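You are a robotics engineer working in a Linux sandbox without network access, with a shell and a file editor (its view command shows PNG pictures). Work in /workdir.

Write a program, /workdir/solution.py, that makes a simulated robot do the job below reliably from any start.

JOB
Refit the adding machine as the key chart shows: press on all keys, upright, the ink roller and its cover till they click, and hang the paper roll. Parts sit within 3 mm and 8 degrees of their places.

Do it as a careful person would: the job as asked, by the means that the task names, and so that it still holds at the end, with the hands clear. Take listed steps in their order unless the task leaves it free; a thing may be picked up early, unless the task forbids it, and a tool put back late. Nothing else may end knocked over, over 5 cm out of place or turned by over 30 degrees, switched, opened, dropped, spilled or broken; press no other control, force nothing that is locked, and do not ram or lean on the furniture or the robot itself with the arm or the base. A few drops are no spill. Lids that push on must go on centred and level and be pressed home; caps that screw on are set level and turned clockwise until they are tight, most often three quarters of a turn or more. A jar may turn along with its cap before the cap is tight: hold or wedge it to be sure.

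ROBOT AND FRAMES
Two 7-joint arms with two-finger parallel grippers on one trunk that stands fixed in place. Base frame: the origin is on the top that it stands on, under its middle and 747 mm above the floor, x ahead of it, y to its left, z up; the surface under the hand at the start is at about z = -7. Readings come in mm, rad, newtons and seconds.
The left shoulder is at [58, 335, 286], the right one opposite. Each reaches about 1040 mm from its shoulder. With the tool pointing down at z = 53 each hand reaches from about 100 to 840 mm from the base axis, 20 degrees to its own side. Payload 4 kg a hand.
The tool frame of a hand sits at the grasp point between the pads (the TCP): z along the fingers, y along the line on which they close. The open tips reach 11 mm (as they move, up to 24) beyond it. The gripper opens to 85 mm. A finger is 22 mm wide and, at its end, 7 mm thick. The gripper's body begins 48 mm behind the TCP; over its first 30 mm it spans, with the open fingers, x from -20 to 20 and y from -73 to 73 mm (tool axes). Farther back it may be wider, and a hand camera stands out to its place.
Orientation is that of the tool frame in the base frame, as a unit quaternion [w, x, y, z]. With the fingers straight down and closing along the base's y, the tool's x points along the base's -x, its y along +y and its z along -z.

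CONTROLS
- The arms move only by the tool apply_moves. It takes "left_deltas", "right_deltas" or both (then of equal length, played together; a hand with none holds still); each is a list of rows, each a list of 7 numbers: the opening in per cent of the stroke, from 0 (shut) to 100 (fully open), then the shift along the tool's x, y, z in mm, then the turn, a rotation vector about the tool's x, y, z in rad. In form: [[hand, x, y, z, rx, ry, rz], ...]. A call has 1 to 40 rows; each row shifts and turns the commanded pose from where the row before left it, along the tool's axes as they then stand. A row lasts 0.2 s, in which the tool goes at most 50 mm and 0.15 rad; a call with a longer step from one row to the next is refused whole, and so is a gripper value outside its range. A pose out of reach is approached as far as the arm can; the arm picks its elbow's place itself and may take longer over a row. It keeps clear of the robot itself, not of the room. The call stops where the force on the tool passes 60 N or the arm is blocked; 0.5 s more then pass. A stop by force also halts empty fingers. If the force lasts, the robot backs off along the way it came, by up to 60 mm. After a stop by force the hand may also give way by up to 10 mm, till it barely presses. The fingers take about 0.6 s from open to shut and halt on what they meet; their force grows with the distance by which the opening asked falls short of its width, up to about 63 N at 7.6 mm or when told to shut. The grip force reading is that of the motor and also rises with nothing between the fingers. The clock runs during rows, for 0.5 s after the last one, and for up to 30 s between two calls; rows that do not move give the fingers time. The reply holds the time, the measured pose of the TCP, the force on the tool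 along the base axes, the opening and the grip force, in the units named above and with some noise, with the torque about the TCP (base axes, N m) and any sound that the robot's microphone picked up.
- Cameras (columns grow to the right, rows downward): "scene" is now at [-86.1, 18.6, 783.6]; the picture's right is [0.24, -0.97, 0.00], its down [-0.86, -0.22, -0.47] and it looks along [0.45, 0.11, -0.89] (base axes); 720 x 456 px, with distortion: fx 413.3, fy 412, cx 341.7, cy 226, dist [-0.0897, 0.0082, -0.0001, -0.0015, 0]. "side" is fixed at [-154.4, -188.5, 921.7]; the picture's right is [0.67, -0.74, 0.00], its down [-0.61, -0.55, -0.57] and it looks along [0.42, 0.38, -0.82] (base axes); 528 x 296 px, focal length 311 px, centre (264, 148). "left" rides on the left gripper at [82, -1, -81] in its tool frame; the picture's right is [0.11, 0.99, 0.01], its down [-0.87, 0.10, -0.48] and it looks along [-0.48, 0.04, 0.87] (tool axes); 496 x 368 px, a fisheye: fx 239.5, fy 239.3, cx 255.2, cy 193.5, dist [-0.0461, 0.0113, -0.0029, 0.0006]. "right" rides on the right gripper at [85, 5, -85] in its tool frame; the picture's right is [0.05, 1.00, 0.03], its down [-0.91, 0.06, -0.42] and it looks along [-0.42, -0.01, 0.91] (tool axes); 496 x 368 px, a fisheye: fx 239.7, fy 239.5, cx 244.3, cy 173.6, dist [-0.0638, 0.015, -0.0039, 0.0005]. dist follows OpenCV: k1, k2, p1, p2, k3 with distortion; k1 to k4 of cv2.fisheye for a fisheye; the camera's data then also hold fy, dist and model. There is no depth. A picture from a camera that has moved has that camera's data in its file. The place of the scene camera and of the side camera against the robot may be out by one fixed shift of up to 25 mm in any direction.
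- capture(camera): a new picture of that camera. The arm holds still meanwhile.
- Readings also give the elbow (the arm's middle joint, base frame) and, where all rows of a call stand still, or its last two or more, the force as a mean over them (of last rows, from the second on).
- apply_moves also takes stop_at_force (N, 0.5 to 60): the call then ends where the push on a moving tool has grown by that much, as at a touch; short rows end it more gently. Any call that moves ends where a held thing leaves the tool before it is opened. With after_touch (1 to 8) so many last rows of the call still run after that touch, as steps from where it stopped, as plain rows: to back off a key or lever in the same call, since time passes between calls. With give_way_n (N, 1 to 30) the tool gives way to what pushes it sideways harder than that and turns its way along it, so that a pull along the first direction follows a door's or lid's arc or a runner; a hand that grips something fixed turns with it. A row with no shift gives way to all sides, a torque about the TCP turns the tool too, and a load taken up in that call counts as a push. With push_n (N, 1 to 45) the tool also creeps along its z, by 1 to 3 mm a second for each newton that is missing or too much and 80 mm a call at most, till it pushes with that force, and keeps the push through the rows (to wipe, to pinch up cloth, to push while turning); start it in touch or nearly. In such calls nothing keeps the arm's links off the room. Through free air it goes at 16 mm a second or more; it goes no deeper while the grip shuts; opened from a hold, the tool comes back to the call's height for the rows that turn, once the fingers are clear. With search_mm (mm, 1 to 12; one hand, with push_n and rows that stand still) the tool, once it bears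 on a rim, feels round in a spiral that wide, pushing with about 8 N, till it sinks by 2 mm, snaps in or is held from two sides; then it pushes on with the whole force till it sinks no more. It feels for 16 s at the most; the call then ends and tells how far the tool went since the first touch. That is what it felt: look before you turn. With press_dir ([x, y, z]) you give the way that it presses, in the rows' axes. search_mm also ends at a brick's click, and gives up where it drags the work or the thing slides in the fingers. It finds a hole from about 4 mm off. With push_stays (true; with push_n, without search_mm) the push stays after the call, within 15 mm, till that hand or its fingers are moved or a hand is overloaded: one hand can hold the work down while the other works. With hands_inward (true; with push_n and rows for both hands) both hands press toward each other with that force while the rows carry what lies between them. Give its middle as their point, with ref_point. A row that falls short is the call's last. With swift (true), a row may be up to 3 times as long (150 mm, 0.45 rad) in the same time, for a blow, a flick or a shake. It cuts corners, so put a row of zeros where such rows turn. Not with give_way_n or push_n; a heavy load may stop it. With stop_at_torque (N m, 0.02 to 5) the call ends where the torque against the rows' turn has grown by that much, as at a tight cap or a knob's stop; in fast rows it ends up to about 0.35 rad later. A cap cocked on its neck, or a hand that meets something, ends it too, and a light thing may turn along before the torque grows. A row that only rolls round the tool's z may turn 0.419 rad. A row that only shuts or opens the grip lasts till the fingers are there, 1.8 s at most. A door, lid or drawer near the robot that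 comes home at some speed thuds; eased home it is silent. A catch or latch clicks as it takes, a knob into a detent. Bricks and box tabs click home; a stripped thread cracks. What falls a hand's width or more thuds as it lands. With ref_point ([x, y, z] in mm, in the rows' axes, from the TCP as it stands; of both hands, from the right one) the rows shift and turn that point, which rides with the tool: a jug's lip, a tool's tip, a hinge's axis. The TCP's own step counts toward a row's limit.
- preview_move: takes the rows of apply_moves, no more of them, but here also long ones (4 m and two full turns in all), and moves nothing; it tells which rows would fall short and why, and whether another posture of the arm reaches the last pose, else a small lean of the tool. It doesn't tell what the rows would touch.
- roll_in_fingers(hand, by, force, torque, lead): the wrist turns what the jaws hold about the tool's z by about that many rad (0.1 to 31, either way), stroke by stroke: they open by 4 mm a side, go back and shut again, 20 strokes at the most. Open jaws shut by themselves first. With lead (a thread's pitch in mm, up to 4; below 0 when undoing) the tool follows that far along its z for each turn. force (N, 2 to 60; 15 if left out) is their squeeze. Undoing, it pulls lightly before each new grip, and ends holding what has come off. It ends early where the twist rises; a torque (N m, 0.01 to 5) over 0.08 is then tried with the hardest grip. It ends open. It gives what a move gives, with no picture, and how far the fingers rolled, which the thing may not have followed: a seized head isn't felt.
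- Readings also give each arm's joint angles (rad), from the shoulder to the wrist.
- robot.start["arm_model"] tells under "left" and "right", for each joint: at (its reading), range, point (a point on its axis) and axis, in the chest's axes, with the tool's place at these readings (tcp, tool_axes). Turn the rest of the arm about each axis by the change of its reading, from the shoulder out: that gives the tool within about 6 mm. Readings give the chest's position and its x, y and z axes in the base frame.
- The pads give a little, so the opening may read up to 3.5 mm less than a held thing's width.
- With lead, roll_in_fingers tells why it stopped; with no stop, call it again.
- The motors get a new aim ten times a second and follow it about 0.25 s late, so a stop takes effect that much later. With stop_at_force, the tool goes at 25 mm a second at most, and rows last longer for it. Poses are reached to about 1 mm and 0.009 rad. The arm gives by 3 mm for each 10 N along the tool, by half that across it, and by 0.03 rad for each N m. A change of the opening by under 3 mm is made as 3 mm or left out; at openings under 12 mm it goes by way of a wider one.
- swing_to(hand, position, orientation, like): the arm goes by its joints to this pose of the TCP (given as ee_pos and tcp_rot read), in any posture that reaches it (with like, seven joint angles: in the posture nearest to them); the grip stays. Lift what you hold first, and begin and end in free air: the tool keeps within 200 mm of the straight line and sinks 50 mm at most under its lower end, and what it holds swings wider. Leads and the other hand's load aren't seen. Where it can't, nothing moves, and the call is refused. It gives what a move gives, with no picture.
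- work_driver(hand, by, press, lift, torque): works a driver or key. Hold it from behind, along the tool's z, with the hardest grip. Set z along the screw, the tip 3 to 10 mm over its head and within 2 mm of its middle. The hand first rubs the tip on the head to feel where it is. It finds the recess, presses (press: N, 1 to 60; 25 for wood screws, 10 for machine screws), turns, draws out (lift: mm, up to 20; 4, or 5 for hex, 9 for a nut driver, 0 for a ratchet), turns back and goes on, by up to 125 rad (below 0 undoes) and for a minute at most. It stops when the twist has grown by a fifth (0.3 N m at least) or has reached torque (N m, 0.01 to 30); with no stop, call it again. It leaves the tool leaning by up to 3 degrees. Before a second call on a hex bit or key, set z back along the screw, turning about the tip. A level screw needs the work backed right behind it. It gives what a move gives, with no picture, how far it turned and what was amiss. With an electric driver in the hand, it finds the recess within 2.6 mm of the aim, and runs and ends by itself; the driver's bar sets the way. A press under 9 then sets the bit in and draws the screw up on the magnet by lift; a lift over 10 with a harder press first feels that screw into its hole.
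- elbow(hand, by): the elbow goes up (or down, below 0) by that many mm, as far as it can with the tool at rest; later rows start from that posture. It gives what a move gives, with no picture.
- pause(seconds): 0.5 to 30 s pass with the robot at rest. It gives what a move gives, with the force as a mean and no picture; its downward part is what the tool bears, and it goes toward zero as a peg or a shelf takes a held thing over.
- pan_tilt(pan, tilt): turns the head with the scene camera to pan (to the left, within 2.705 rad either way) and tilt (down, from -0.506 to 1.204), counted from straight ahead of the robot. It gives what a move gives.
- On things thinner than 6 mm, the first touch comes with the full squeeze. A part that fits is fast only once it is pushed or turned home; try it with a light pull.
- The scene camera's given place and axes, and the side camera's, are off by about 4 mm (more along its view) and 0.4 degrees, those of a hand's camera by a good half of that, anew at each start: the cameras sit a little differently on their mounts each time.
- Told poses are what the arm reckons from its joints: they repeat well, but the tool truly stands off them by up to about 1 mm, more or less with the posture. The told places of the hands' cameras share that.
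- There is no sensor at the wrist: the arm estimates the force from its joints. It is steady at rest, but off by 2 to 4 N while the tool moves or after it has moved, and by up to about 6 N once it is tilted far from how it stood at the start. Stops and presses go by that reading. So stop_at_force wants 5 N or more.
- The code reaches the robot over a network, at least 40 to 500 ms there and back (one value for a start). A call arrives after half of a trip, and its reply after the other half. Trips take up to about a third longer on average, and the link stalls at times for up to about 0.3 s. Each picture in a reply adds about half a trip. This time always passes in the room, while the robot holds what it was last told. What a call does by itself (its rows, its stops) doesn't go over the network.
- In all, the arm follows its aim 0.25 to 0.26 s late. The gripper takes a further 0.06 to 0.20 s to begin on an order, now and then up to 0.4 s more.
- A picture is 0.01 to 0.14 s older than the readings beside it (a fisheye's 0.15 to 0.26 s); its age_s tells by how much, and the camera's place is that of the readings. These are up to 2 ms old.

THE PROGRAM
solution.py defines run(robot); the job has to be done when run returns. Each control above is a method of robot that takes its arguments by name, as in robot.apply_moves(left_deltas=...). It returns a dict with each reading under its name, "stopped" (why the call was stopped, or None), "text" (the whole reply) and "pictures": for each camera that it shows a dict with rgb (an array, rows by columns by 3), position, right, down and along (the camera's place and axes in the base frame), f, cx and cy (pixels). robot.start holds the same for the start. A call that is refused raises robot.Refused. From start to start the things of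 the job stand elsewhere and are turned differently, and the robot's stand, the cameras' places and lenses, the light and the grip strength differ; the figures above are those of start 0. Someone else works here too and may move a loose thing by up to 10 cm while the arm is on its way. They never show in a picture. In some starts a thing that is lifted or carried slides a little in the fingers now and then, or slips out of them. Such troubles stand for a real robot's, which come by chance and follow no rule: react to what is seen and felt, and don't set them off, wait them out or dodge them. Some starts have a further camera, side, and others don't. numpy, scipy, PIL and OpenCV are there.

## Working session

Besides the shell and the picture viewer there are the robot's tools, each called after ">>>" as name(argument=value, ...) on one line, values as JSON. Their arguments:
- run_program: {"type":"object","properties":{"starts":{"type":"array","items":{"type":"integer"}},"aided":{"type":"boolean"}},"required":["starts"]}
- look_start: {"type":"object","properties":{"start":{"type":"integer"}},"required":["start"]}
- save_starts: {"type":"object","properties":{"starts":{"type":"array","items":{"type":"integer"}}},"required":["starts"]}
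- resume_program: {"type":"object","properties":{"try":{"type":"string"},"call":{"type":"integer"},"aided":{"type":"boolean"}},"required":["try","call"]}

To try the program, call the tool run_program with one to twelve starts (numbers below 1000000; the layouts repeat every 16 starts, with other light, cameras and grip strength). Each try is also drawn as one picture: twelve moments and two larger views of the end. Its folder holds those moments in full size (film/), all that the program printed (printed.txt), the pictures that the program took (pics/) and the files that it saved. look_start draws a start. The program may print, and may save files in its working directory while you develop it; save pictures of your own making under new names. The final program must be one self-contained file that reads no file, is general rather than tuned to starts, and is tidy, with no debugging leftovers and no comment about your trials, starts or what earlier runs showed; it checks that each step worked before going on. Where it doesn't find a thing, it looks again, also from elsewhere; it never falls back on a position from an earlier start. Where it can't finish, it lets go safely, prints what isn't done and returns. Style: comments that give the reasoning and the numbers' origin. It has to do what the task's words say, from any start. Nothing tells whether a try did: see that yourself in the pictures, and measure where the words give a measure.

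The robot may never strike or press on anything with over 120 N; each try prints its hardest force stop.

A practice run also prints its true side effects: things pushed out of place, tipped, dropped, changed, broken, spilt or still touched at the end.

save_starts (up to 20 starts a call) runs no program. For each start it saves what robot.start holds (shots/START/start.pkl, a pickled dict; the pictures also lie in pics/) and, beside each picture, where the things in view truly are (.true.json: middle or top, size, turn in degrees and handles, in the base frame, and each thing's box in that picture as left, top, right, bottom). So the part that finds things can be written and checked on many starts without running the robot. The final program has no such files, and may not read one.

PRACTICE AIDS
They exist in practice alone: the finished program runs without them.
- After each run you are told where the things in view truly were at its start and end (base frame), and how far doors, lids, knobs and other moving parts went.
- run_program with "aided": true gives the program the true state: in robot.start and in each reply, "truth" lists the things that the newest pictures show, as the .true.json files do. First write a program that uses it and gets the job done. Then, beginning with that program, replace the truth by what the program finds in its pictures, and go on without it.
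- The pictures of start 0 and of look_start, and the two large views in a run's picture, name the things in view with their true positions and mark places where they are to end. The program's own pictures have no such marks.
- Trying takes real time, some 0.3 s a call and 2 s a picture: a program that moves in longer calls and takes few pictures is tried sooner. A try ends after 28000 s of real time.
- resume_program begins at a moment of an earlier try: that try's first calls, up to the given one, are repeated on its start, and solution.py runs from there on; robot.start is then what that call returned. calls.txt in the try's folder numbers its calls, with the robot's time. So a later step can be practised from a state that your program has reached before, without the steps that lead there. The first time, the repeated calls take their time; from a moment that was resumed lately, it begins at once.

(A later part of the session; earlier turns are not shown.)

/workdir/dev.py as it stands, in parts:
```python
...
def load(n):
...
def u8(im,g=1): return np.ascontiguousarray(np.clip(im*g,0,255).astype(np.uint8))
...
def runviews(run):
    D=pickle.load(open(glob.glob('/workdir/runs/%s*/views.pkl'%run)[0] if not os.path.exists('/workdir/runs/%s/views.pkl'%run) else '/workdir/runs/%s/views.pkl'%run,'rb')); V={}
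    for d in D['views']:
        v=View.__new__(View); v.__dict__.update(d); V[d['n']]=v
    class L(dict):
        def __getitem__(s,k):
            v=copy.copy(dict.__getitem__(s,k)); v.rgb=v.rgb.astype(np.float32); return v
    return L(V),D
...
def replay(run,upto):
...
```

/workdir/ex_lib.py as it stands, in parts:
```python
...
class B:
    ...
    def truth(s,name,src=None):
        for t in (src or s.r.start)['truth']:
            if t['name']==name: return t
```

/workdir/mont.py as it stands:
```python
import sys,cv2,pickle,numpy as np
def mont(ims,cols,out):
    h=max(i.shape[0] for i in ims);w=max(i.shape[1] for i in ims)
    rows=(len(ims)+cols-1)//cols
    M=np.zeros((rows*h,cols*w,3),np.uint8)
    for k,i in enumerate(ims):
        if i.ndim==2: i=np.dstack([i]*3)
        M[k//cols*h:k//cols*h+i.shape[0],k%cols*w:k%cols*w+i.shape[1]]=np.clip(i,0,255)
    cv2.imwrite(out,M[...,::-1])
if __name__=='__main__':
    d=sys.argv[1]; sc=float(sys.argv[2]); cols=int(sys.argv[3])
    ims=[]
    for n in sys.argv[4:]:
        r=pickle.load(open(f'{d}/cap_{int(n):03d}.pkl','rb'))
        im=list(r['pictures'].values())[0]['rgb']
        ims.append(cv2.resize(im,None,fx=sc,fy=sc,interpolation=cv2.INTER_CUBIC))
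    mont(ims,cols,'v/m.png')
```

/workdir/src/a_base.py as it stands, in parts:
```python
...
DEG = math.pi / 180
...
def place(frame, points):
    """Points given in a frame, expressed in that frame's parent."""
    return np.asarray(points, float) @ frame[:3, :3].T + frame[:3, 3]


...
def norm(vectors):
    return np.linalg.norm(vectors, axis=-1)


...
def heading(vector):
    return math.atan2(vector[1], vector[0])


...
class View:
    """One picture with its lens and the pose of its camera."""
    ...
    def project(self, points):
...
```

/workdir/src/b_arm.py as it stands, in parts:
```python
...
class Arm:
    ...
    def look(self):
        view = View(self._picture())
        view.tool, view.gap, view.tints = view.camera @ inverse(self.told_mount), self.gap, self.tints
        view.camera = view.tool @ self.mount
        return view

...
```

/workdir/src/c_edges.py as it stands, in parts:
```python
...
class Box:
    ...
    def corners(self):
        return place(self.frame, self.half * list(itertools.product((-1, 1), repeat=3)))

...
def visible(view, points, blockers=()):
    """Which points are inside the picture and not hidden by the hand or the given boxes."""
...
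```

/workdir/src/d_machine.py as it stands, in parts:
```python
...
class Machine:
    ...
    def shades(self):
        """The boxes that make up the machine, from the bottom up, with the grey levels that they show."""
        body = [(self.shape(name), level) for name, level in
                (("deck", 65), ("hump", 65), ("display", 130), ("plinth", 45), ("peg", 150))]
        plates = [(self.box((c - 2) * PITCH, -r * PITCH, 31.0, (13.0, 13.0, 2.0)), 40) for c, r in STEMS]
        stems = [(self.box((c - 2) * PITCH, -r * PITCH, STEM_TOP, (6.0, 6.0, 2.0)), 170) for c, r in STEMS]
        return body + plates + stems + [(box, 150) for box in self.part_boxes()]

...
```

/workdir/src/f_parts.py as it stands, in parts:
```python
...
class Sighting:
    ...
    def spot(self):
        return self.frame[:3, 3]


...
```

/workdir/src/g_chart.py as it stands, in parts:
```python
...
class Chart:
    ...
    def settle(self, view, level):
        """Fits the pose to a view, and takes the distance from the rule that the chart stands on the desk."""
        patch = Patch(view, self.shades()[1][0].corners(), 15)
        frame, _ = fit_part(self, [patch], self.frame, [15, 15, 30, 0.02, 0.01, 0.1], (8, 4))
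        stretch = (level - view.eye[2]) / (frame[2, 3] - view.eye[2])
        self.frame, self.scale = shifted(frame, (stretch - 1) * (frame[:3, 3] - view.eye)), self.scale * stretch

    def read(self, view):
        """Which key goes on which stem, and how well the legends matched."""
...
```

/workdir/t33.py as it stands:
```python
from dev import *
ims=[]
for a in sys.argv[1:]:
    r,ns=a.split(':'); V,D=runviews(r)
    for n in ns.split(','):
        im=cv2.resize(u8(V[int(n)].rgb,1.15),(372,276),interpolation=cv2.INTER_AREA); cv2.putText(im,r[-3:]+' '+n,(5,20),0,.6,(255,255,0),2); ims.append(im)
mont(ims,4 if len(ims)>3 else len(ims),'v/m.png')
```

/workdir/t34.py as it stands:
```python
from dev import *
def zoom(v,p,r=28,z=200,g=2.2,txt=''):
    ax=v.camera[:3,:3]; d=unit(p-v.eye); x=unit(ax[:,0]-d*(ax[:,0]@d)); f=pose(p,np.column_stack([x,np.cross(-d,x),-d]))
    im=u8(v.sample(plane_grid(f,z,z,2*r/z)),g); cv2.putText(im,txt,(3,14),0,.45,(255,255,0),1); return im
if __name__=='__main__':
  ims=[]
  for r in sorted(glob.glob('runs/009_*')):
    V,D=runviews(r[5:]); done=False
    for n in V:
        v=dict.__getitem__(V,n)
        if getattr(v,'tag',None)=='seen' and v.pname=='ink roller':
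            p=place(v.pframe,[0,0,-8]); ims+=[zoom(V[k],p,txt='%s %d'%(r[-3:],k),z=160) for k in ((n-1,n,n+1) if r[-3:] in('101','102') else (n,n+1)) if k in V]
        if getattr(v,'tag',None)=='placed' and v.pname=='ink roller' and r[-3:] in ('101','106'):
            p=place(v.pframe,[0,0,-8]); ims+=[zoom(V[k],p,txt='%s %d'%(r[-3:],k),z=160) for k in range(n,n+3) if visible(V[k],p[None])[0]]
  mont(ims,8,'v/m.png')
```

View /workdir/v/m.png

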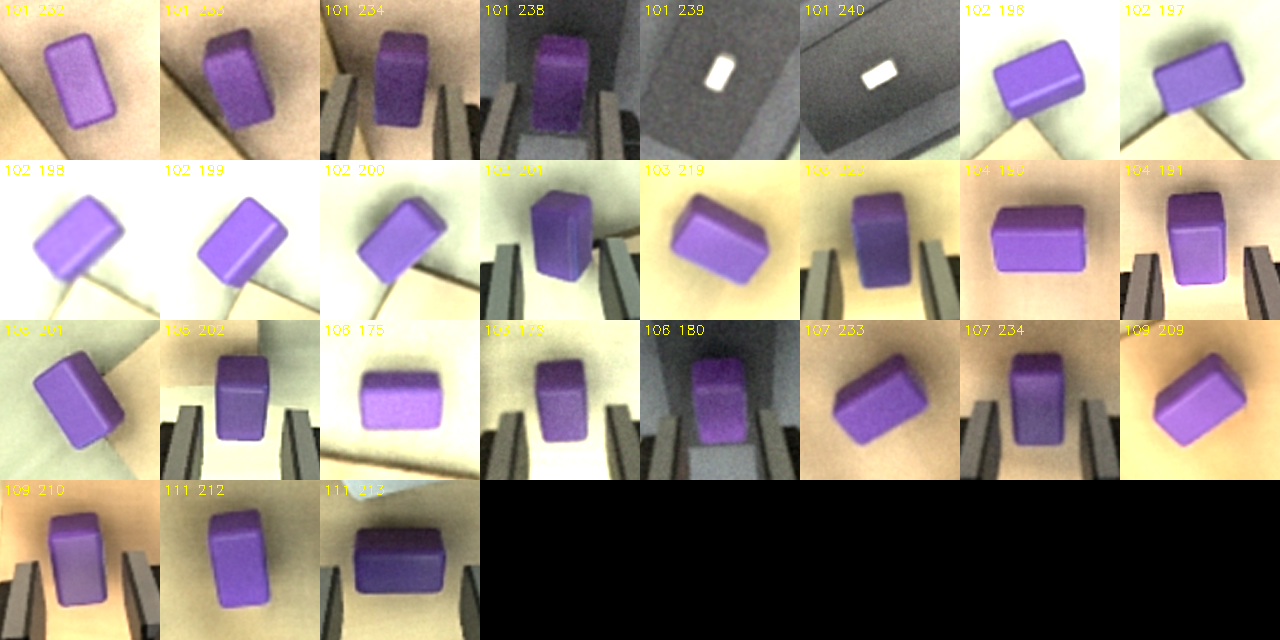

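```bash
cd /workdir
cat > t35.py <<'EOF'
from dev import *
from t34 import zoom
V,D=runviews('009_start111'); print(V[176].truth['seven keycap'])
ims=[zoom(V[k],np.array(V[176].truth['seven keycap']['centre']),txt=str(k),z=160,g=1.2,r=22) for k in (171,172,173,174,175,176,178,179,181,182,184,185)]
V,D=runviews('009_start101')
p=place(V[233].pframe,[0,0,-8])
c=[(norm(V[k].eye-p),k) for k in V if k<232 and dict.__getitem__(V,k).side=='right' and visible(V[k],p[None])[0]]
for sgn in (-1,1):
    cc=sorted((-sgn*((V[k].eye-p)@V[233].pframe[:3,1])/d**2,k) for d,k in c)[:3]
    ims+=[zoom(V[k],p,txt='101 %d'%k,z=160,g=2.5,r=22) for _,k in cc]
mont(ims,6,'v/m.png')
EOF
python t35.py
```

```text
{'name': 'seven keycap', 'centre': [235.0, -44.0, 1.0], 'size': [20.0, 20.0, 16.0], 'yaw': 65.0, 'tilt': 180, 'foot_top_z': [-7.0, 9.0]}
```

View /workdir/v/m.png

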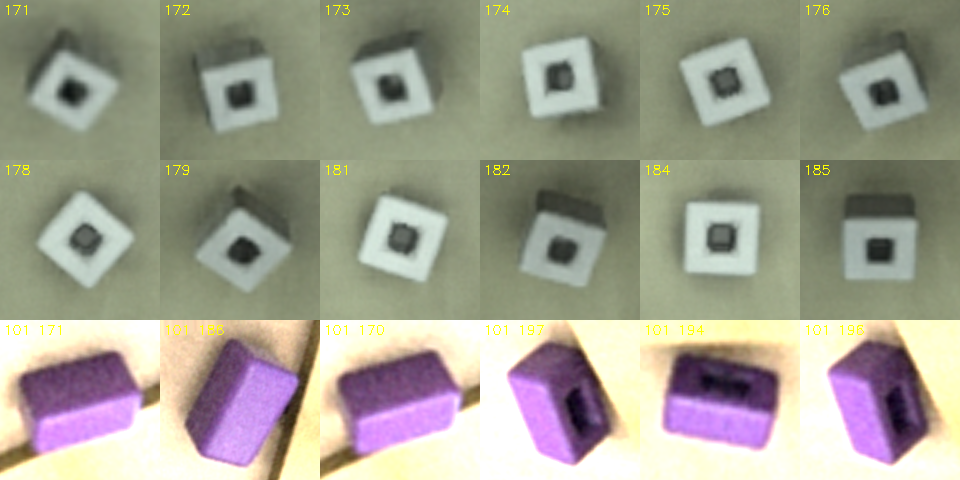

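```bash
cd /workdir && sed -n 110,177p src/d_machine.py; cat src/g_chart.py; for d in 103 104 105 107 109; do grep -B1 "machine is not" runs/009_start$d/log.txt | cut -c1-100 | head -1; done; for d in 101 102 103 105 106 107 109 111; do grep track runs/009_start$d/log.txt | tail -4 | awk '{printf "%s/%s ", $5,$6} END{print ""}'; done
```

```text
    size, side = int(model.EXTENT / step), int((model.EXTENT + 2 * span) / step)
    centre = around + model.MIDDLE
    grid = plane_grid(pose(centre), side, side, step)
    picture = band(brightness(view.sample(grid)), 0.7, 5)
    picture *= cv2.erode(visible(view, grid).astype(np.uint8), np.ones((5, 5), np.uint8))
    best = (-1.0, None)
    for angle, scale in itertools.product(headings, scales):
        thing = model(pose(around, turn(Z * angle)), scale)
        drawn = band(brightness(sketch(thing.shades(), view.eye, centre, size, step)), 0.9, 5)
        _, score, _, (column, row) = cv2.minMaxLoc(cv2.matchTemplate(picture, drawn, cv2.TM_CCOEFF_NORMED))
        if score > best[0]:
            middle = (side - size) / 2
            thing.frame = shifted(thing.frame, step * np.array([column - middle, middle - row, 0]))
            best = (score, thing)
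    return best


def finger_edges(view, reach):
    """The silhouettes of the open fingertips, whose places in the tool frame are known."""
    tip, shapes = tip_reach(STROKE), []
    for side in (-1, 1):
        pad = Box(view.tool @ pose([0, side * (STROKE + FINGER_THICKNESS) / 2, tip - 10]),
                  (FINGER_WIDTH, FINGER_THICKNESS, 20))
        points, normals = pad.outline(view.eye, 1.2)
        _, y, z = place(inverse(view.tool), points).T
        # A finger's back thickens 5 mm above its tip, and the pad goes on above the part modelled.
        free = np.where(np.abs(y) > STROKE / 2 + 0.1, z > tip - 6, z > tip - 19.5)
        shapes.append((points[free], normals[free], DARKER, 15))
    return Edges(view, view.tool, 1.0, shapes, reach)


def calibrate(machine, machine_views, finger_views):
    """Fits the machine and one hand camera's mount together. Returns the mount.

    The fingers fix where the camera sits; the machine, seen from several sides, fixes how it is turned.
    """
    mount = inverse(finger_views[0].tool) @ finger_views[0].camera
    # Until height and scale are known, each view needs a fit of its own to find the right edges.
    on_machine = []
    for view in machine_views:
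        angles = heading(machine.frame[:3, 0]) + np.arange(-4, 5, 2) * DEG
        _, alone = spot(Machine, view, machine.frame[:3, 3], 45, angles, (0.9, 0.95, 1.0, 1.05, 1.1), 2.0)
        agreeing, sought = alone.track(view, reaches=(3, 3, 2, 1), rescale=0.1, rise=0)
        if agreeing > max(60, 0.5 * sought):
            on_machine.append(alone.edges(view, 1.0))
            machine.frame, machine.scale = alone.frame, alone.scale
    if len(on_machine) < 2:
        raise Setback("the machine was not seen clearly from two sides")
    for reach in (4.5, 3.0, 1.5, 1.0):
        on_fingers = [finger_edges(view, reach) for view in finger_views]

        def misfit(change):
            new_mount, frame = nudged(mount, change[7:13]), nudged(machine.frame, change)
            errors = [e.misfit(np.eye(4), 1.0, new_mount) for e in on_fingers]
            for edges, sag in zip(on_machine, change[13:].reshape(-1, 3)):
                camera = shifted(edges.view.tool, sag) @ new_mount
                errors.append(edges.misfit(frame, machine.scale + change[6], camera))
            return np.concatenate(errors)

        # The true tool stands up to 1 mm off the told one, differently in each posture.
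        spreads = [5, 5, 10, 0, 0, 0.1, 0.1] + [3] * 3 + [0.005] * 3 + [0.2] * 3 * len(on_machine)
        change = solve(misfit, spreads, reach / 3)
        mount = nudged(mount, change[7:13])
        machine.frame, machine.scale = nudged(machine.frame, change), machine.scale + change[6]
        for view in {*machine_views, *finger_views}:
            view.camera = view.tool @ mount
    calibrate.debug = (on_machine, on_fingers, change)  #DEV
    return mount


# ----------------------------------------------------------------------------
# The key chart
# ----------------------------------------------------------------------------
class Chart:
    """The chart on its easel. Its frame lies on the desk under the middle column of keys, y away from the reader.

    The numbers are read off a picture of it that was rectified to its plane.
    """
    MIDDLE, EXTENT = np.array([75, 0, 115]), 380
    LEAN, PITCH, ENLARGED = 60 * DEG, 48.4, 2.44

    def __init__(self, frame, scale):
        self.frame, self.scale = frame, scale

    def field(self, x, y, width, height, frame=None):
        sheet = (self.frame if frame is None else frame) @ pose(rotation=turn(X * self.LEAN))
        return Box(sheet @ pose(self.scale * np.array([x, y, 0])), self.scale * np.array([width, height, 0.1]))

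    def cell(self, cell, frame=None):
        width, height = (self.PITCH * (2 if index % 1 else 1) - 5 for index in cell)
        return self.field((cell[0] - 2) * self.PITCH, 187.5 - cell[1] * self.PITCH, width, height, frame)

    def shades(self, frame=None):
        """The sheet, the machine drawn on it, its display and its keys."""
        fields = [((83, 157, 440, 314), 190), ((1, 132.5, 252, 243), 85), ((1, 232, 195, 28), 170)]
        return ([(self.field(*field, frame), level) for field, level in fields]
                + [(self.cell(cell, frame), 170) for cell in STEMS])

    def paint(self, patch, frame, swell):
        outlines = [patch.outside(box.corners()) - swell for box, _ in self.shades(frame)[1:]]
        return outlines[0], [patch.cover(outline) for outline in outlines[1:]]

    def settle(self, view, level):
        """Fits the pose to a view, and takes the distance from the rule that the chart stands on the desk."""
        patch = Patch(view, self.shades()[1][0].corners(), 15)
        frame, _ = fit_part(self, [patch], self.frame, [15, 15, 30, 0.02, 0.01, 0.1], (8, 4))
        stretch = (level - view.eye[2]) / (frame[2, 3] - view.eye[2])
        self.frame, self.scale = shifted(frame, (stretch - 1) * (frame[:3, 3] - view.eye)), self.scale * stretch

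    def read(self, view):
        """Which key goes on which stem, and how well the legends matched."""
        keys = [part for part in catalogue(1.0).values() if part.glyph]
        scores = np.full((len(STEMS), len(keys)), -9.0)
        for row, cell in zip(scores, STEMS):
            span = tuple(2 if index % 1 else 1 for index in cell)
            fitting = [key for key in keys if CELLS_SPANNED.get(key.name, (1, 1)) == span]
            frame = self.cell(cell).frame @ np.diag([self.ENLARGED * self.scale] * 3 + [1])
            for score, key, _ in read_legend(view, frame, fitting, 1.8, [0]):
                row[keys.index(key)] = score
        cells, chosen = linear_sum_assignment(-scores)
        Chart.debug = scores  #DEV
        return {keys[k].name: STEMS[c] for c, k in zip(cells, chosen)}, scores[cells, chosen].mean()
1513 c1004 p236   track 47 84 [-0.36 -0.4   0.47] 0.21
1354 c884 p208   track 77 134 [0.19 0.14 0.31] 0.01
1522 c929 p221   track 62 107 [-0.23  0.5  -0.72] 0.02
1646 c1050 p250   track 70 144 [ 0.07  0.08 -0.39] 0.03
757 c412 p109   track 45 171 [-1.86 -2.66 -0.23] 1.08
150/181 121/150 145/178 135/163 
94/124 77/105 104/136 101/127 
71/98 47/84 59/86 99/141 
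50/78 62/107 58/89 51/77 
94/120 49/73 52/81 42/70 
70/110 70/144 90/140 80/128 
88/119 73/110 113/150 102/135 
71/99 62/90 60/89 56/87 
```

```bash
cd /workdir && ls runs/009_start110/pics | head -20 | tr '\n' ' '; cat > t36.py <<'EOF'
from dev import *
import json
def scene(path):
    d=json.load(open(path[:-4]+'.json')); d['rgb']=cv2.imread(path)[...,::-1]; return View(d)
if __name__=='__main__':
    f=sorted(glob.glob('runs/009_start110/pics/*scene.png'))[1]; v=scene(f)
    sc,chart=spot(Chart, v, np.array([540, 150, 0]), 200, np.arange(-115, -64, 5) * DEG, (0.92, 1, 1.08), 4.0)
    print(sc,chart.frame[:3,3],heading(chart.frame[:3,0])/DEG,chart.scale); im=u8(v.rgb)
    for b,_ in chart.shades(): cv2.polylines(im,[cv2.convexHull(v.project(b.corners()).astype(np.int32))],True,(0,255,0))
    chart.settle(v,0); print(chart.frame[:3,3],heading(chart.frame[:3,0])/DEG,chart.scale,chart.read(v)[1])
    mont([im],1,'v/m.png')
EOF
python t36.py
```

```text
000_left.json 000_left.png 000_right.json 000_right.png 000_scene.json 000_scene.png 000_side.json 000_side.png 001_left.json 001_left.png 002_right.json 002_right.png 011_scene.json 011_scene.png 014_scene.json 014_scene.png 017_scene.json 017_scene.png 020_scene.json 020_scene.png 0.32551875710487366 [396. 298.   0.] -95.0 1
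[411.68 305.58  -0.  ] -96.08460229844796 1.003941941362315 0.27695812931393876
```

View /workdir/v/m.png

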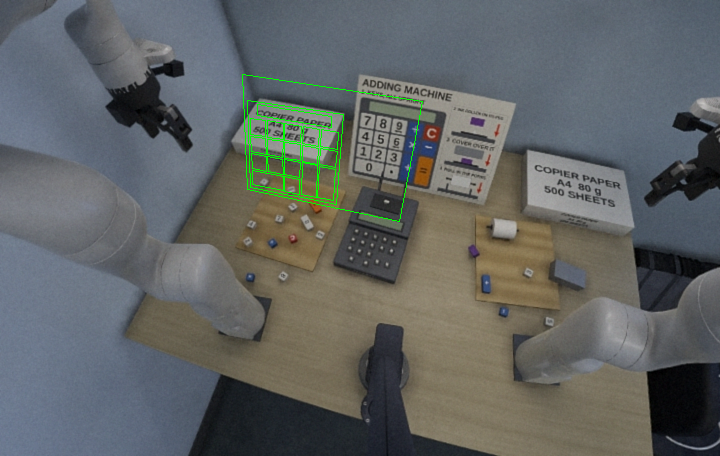

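```bash
cd /workdir && cat > t37.py <<'EOF'
from dev import *
from t36 import scene
for r in sorted(glob.glob('runs/009_*'))+glob.glob('runs/008_*'):
    f=sorted(glob.glob(r+'/pics/*scene.png'))[1]; v=scene(f); t=time.time()
    c=[spot(Chart, v, np.array([540, y, 0]), 110, np.arange(-115, -64, 4) * DEG, (0.92, 1, 1.08), 4.0) for y in (-50,50,150,250)]
    sc,chart=max(c,key=lambda c:c[0]); a=(chart.frame[:3,3],round(heading(chart.frame[:3,0])/DEG),chart.scale)
    chart.settle(v,0); print(r[-3:],np.array([k[0] for k in c]),*a,chart.frame[:3,3],'%.1f %.2f %.2f'%(heading(chart.frame[:3,0])/DEG,chart.scale,chart.read(v)[1]),'%.1f'%(time.time()-t))
EOF
python t37.py
```

```text
101 [0.26 0.49 0.54 0.28] [502.  96.   0.] -91 1 [500.14  96.64  -0.  ] -90.2 1.02 0.89 0.6
102 [0.22 0.33 0.43 0.35] [498. 156.   0.] -87 0.92 [506.68 155.78   0.  ] -85.4 0.91 0.93 0.6
103 [0.2  0.35 0.39 0.22] [510. 124.   0.] -95 0.92 [516.43 118.35  -0.  ] -91.2 0.90 0.91 0.5
104 [0.58 0.57 0.27 0.34] [534.  -8.   0.] -99 1 [531.92  -5.04  -0.  ] -100.9 1.00 0.91 0.6
105 [0.2  0.23 0.39 0.46] [490. 220.   0.] -87 0.92 [496.92 217.23   0.  ] -84.7 0.91 0.93 0.6
106 [0.23 0.27 0.35 0.39] [562. 220.   0.] -91 1 [556.7  220.65   0.  ] -91.6 1.02 0.89 0.6
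107 [0.23 0.26 0.3  0.32] [502. 176.   0.] -95 1 [514.76 171.36  -0.  ] -88.7 0.97 0.87 0.5
108 [0.26 0.39 0.41 0.27] [478. 132.   0.] -99 1 [492.13 129.08  -0.  ] -95.7 0.98 0.92 0.6
109 [0.28 0.53 0.39 0.28] [542.  76.   0.] -95 0.92 [538.18  75.52  -0.  ] -95.1 0.94 0.88 0.5
110 [0.26 0.31 0.29 0.31] [494.  52.   0.] -95 1 [500.62  50.35   0.  ] -103.0 1.01 0.36 0.5
111 [0.53 0.59 0.35 0.31] [554.   4.   0.] -95 1 [558.82   3.86  -0.  ] -94.4 0.98 0.95 0.5
t99 [0.31 0.6  0.44 0.26] [510.  56.   0.] -103 1 [509.1   54.57   0.  ] -102.7 1.01 0.88 0.5
rt0 [0.3  0.27 0.48 0.56] [534. 220.   0.] -99 1 [535.27 215.02   0.  ] -96.3 1.00 0.89 0.5
rt2 [0.24 0.28 0.35 0.26] [502. 128.   0.] -91 1 [514.95 130.01   0.  ] -88.7 0.98 0.91 0.5
```

```bash
cd /workdir && cat > t37.py <<'EOF'
from dev import *
from t36 import scene
for r in sorted(glob.glob('runs/009_*'))+glob.glob('runs/008_*'):
    f=sorted(glob.glob(r+'/pics/*scene.png'))[1]; v=scene(f); t=time.time()
    c=[spot(Chart, v, np.array([540, y, 0]), 110, np.arange(-115, -64, 5) * DEG, (0.92, 1, 1.08), 7.0) for y in (-50,50,150,250)]
    c2=[spot(Chart, v, k.frame[:3,3], 40, heading(k.frame[:3,0])+np.arange(-8, 9, 2) * DEG, np.arange(0.88,1.1,0.03), 4.0) for _,k in c]
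    sc,chart=max(c2,key=lambda c:c[0]); a=(chart.frame[:2,3],round(heading(chart.frame[:3,0])/DEG),round(chart.scale,2))
    chart.settle(v,0); print(r[-3:],np.array([k[0] for k in c]),np.array([k[0] for k in c2]),*a,chart.frame[2,:2]/DEG,'%.1f %.2f %.2f'%(heading(chart.frame[:3,0])/DEG,chart.scale,chart.read(v)[1]),'%.1f'%(time.time()-t))
EOF
python t37.py
```

```text
101 [0.28 0.57 0.55 0.24] [0.25 0.6  0.61 0.53] [497.5  97.5] -90 1.03 [-0.08  0.13] -90.0 1.02 0.89 0.9
102 [0.28 0.35 0.42 0.37] [0.22 0.63 0.62 0.61] [505.5 154.5] -85 0.91 [ 0.07 -0.23] -85.5 0.91 0.94 0.9
103 [0.29 0.41 0.41 0.27] [0.23 0.59 0.59 0.14] [516.5 117.5] -91 0.91 [-0.03 -0.06] -91.4 0.90 0.91 0.9
104 [0.58 0.56 0.35 0.38] [0.66 0.67 0.36 0.36] [532.5  -6.5] -101 1.0 [-0.1  -0.12] -100.9 1.00 0.91 0.9
105 [0.25 0.3  0.48 0.48] [0.23 0.25 0.63 0.65] [499.5 218.5] -85 0.91 [-0.13  0.1 ] -84.9 0.91 0.93 0.9
106 [0.33 0.38 0.5  0.49] [0.25 0.25 0.57 0.59] [556.5 222.5] -92 1.03 [-0.09  0.36] -91.5 1.02 0.89 0.9
107 [0.26 0.32 0.41 0.42] [0.2  0.23 0.61 0.61] [513.5 173.5] -90 0.97 [-0.2   0.22] -88.9 0.97 0.87 0.9
108 [0.32 0.49 0.52 0.37] [0.26 0.67 0.65 0.66] [492.5 130.5] -97 0.97 [-0.11 -0.13] -96.0 0.98 0.92 0.9
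109 [0.33 0.55 0.5  0.34] [0.21 0.61 0.6  0.25] [539.5  74.5] -95 0.94 [-0.25  0.09] -95.0 0.94 0.89 0.9
110 [0.34 0.33 0.35 0.32] [0.58 0.61 0.63 0.37] [488.5  40.5] -97 0.88 [0.1  0.18] -96.4 0.89 0.93 0.9
111 [0.59 0.62 0.28 0.35] [0.69 0.69 0.58 0.34] [561.5   5.5] -95 0.97 [0.28 0.08] -94.6 0.98 0.95 0.9
t99 [0.41 0.56 0.49 0.34] [0.6  0.6  0.6  0.22] [512.5  54.5] -102 1.0 [-0.11  0.24] -102.7 1.01 0.88 0.9
rt0 [0.31 0.32 0.51 0.56] [0.24 0.24 0.63 0.62] [536.5 216.5] -97 1.0 [-0.14  0.09] -96.3 1.00 0.89 0.9
rt2 [0.29 0.4  0.45 0.33] [0.24 0.64 0.65 0.29] [516.5 130.5] -89 0.97 [-0.07 -0.06] -89.0 0.98 0.91 0.9
```

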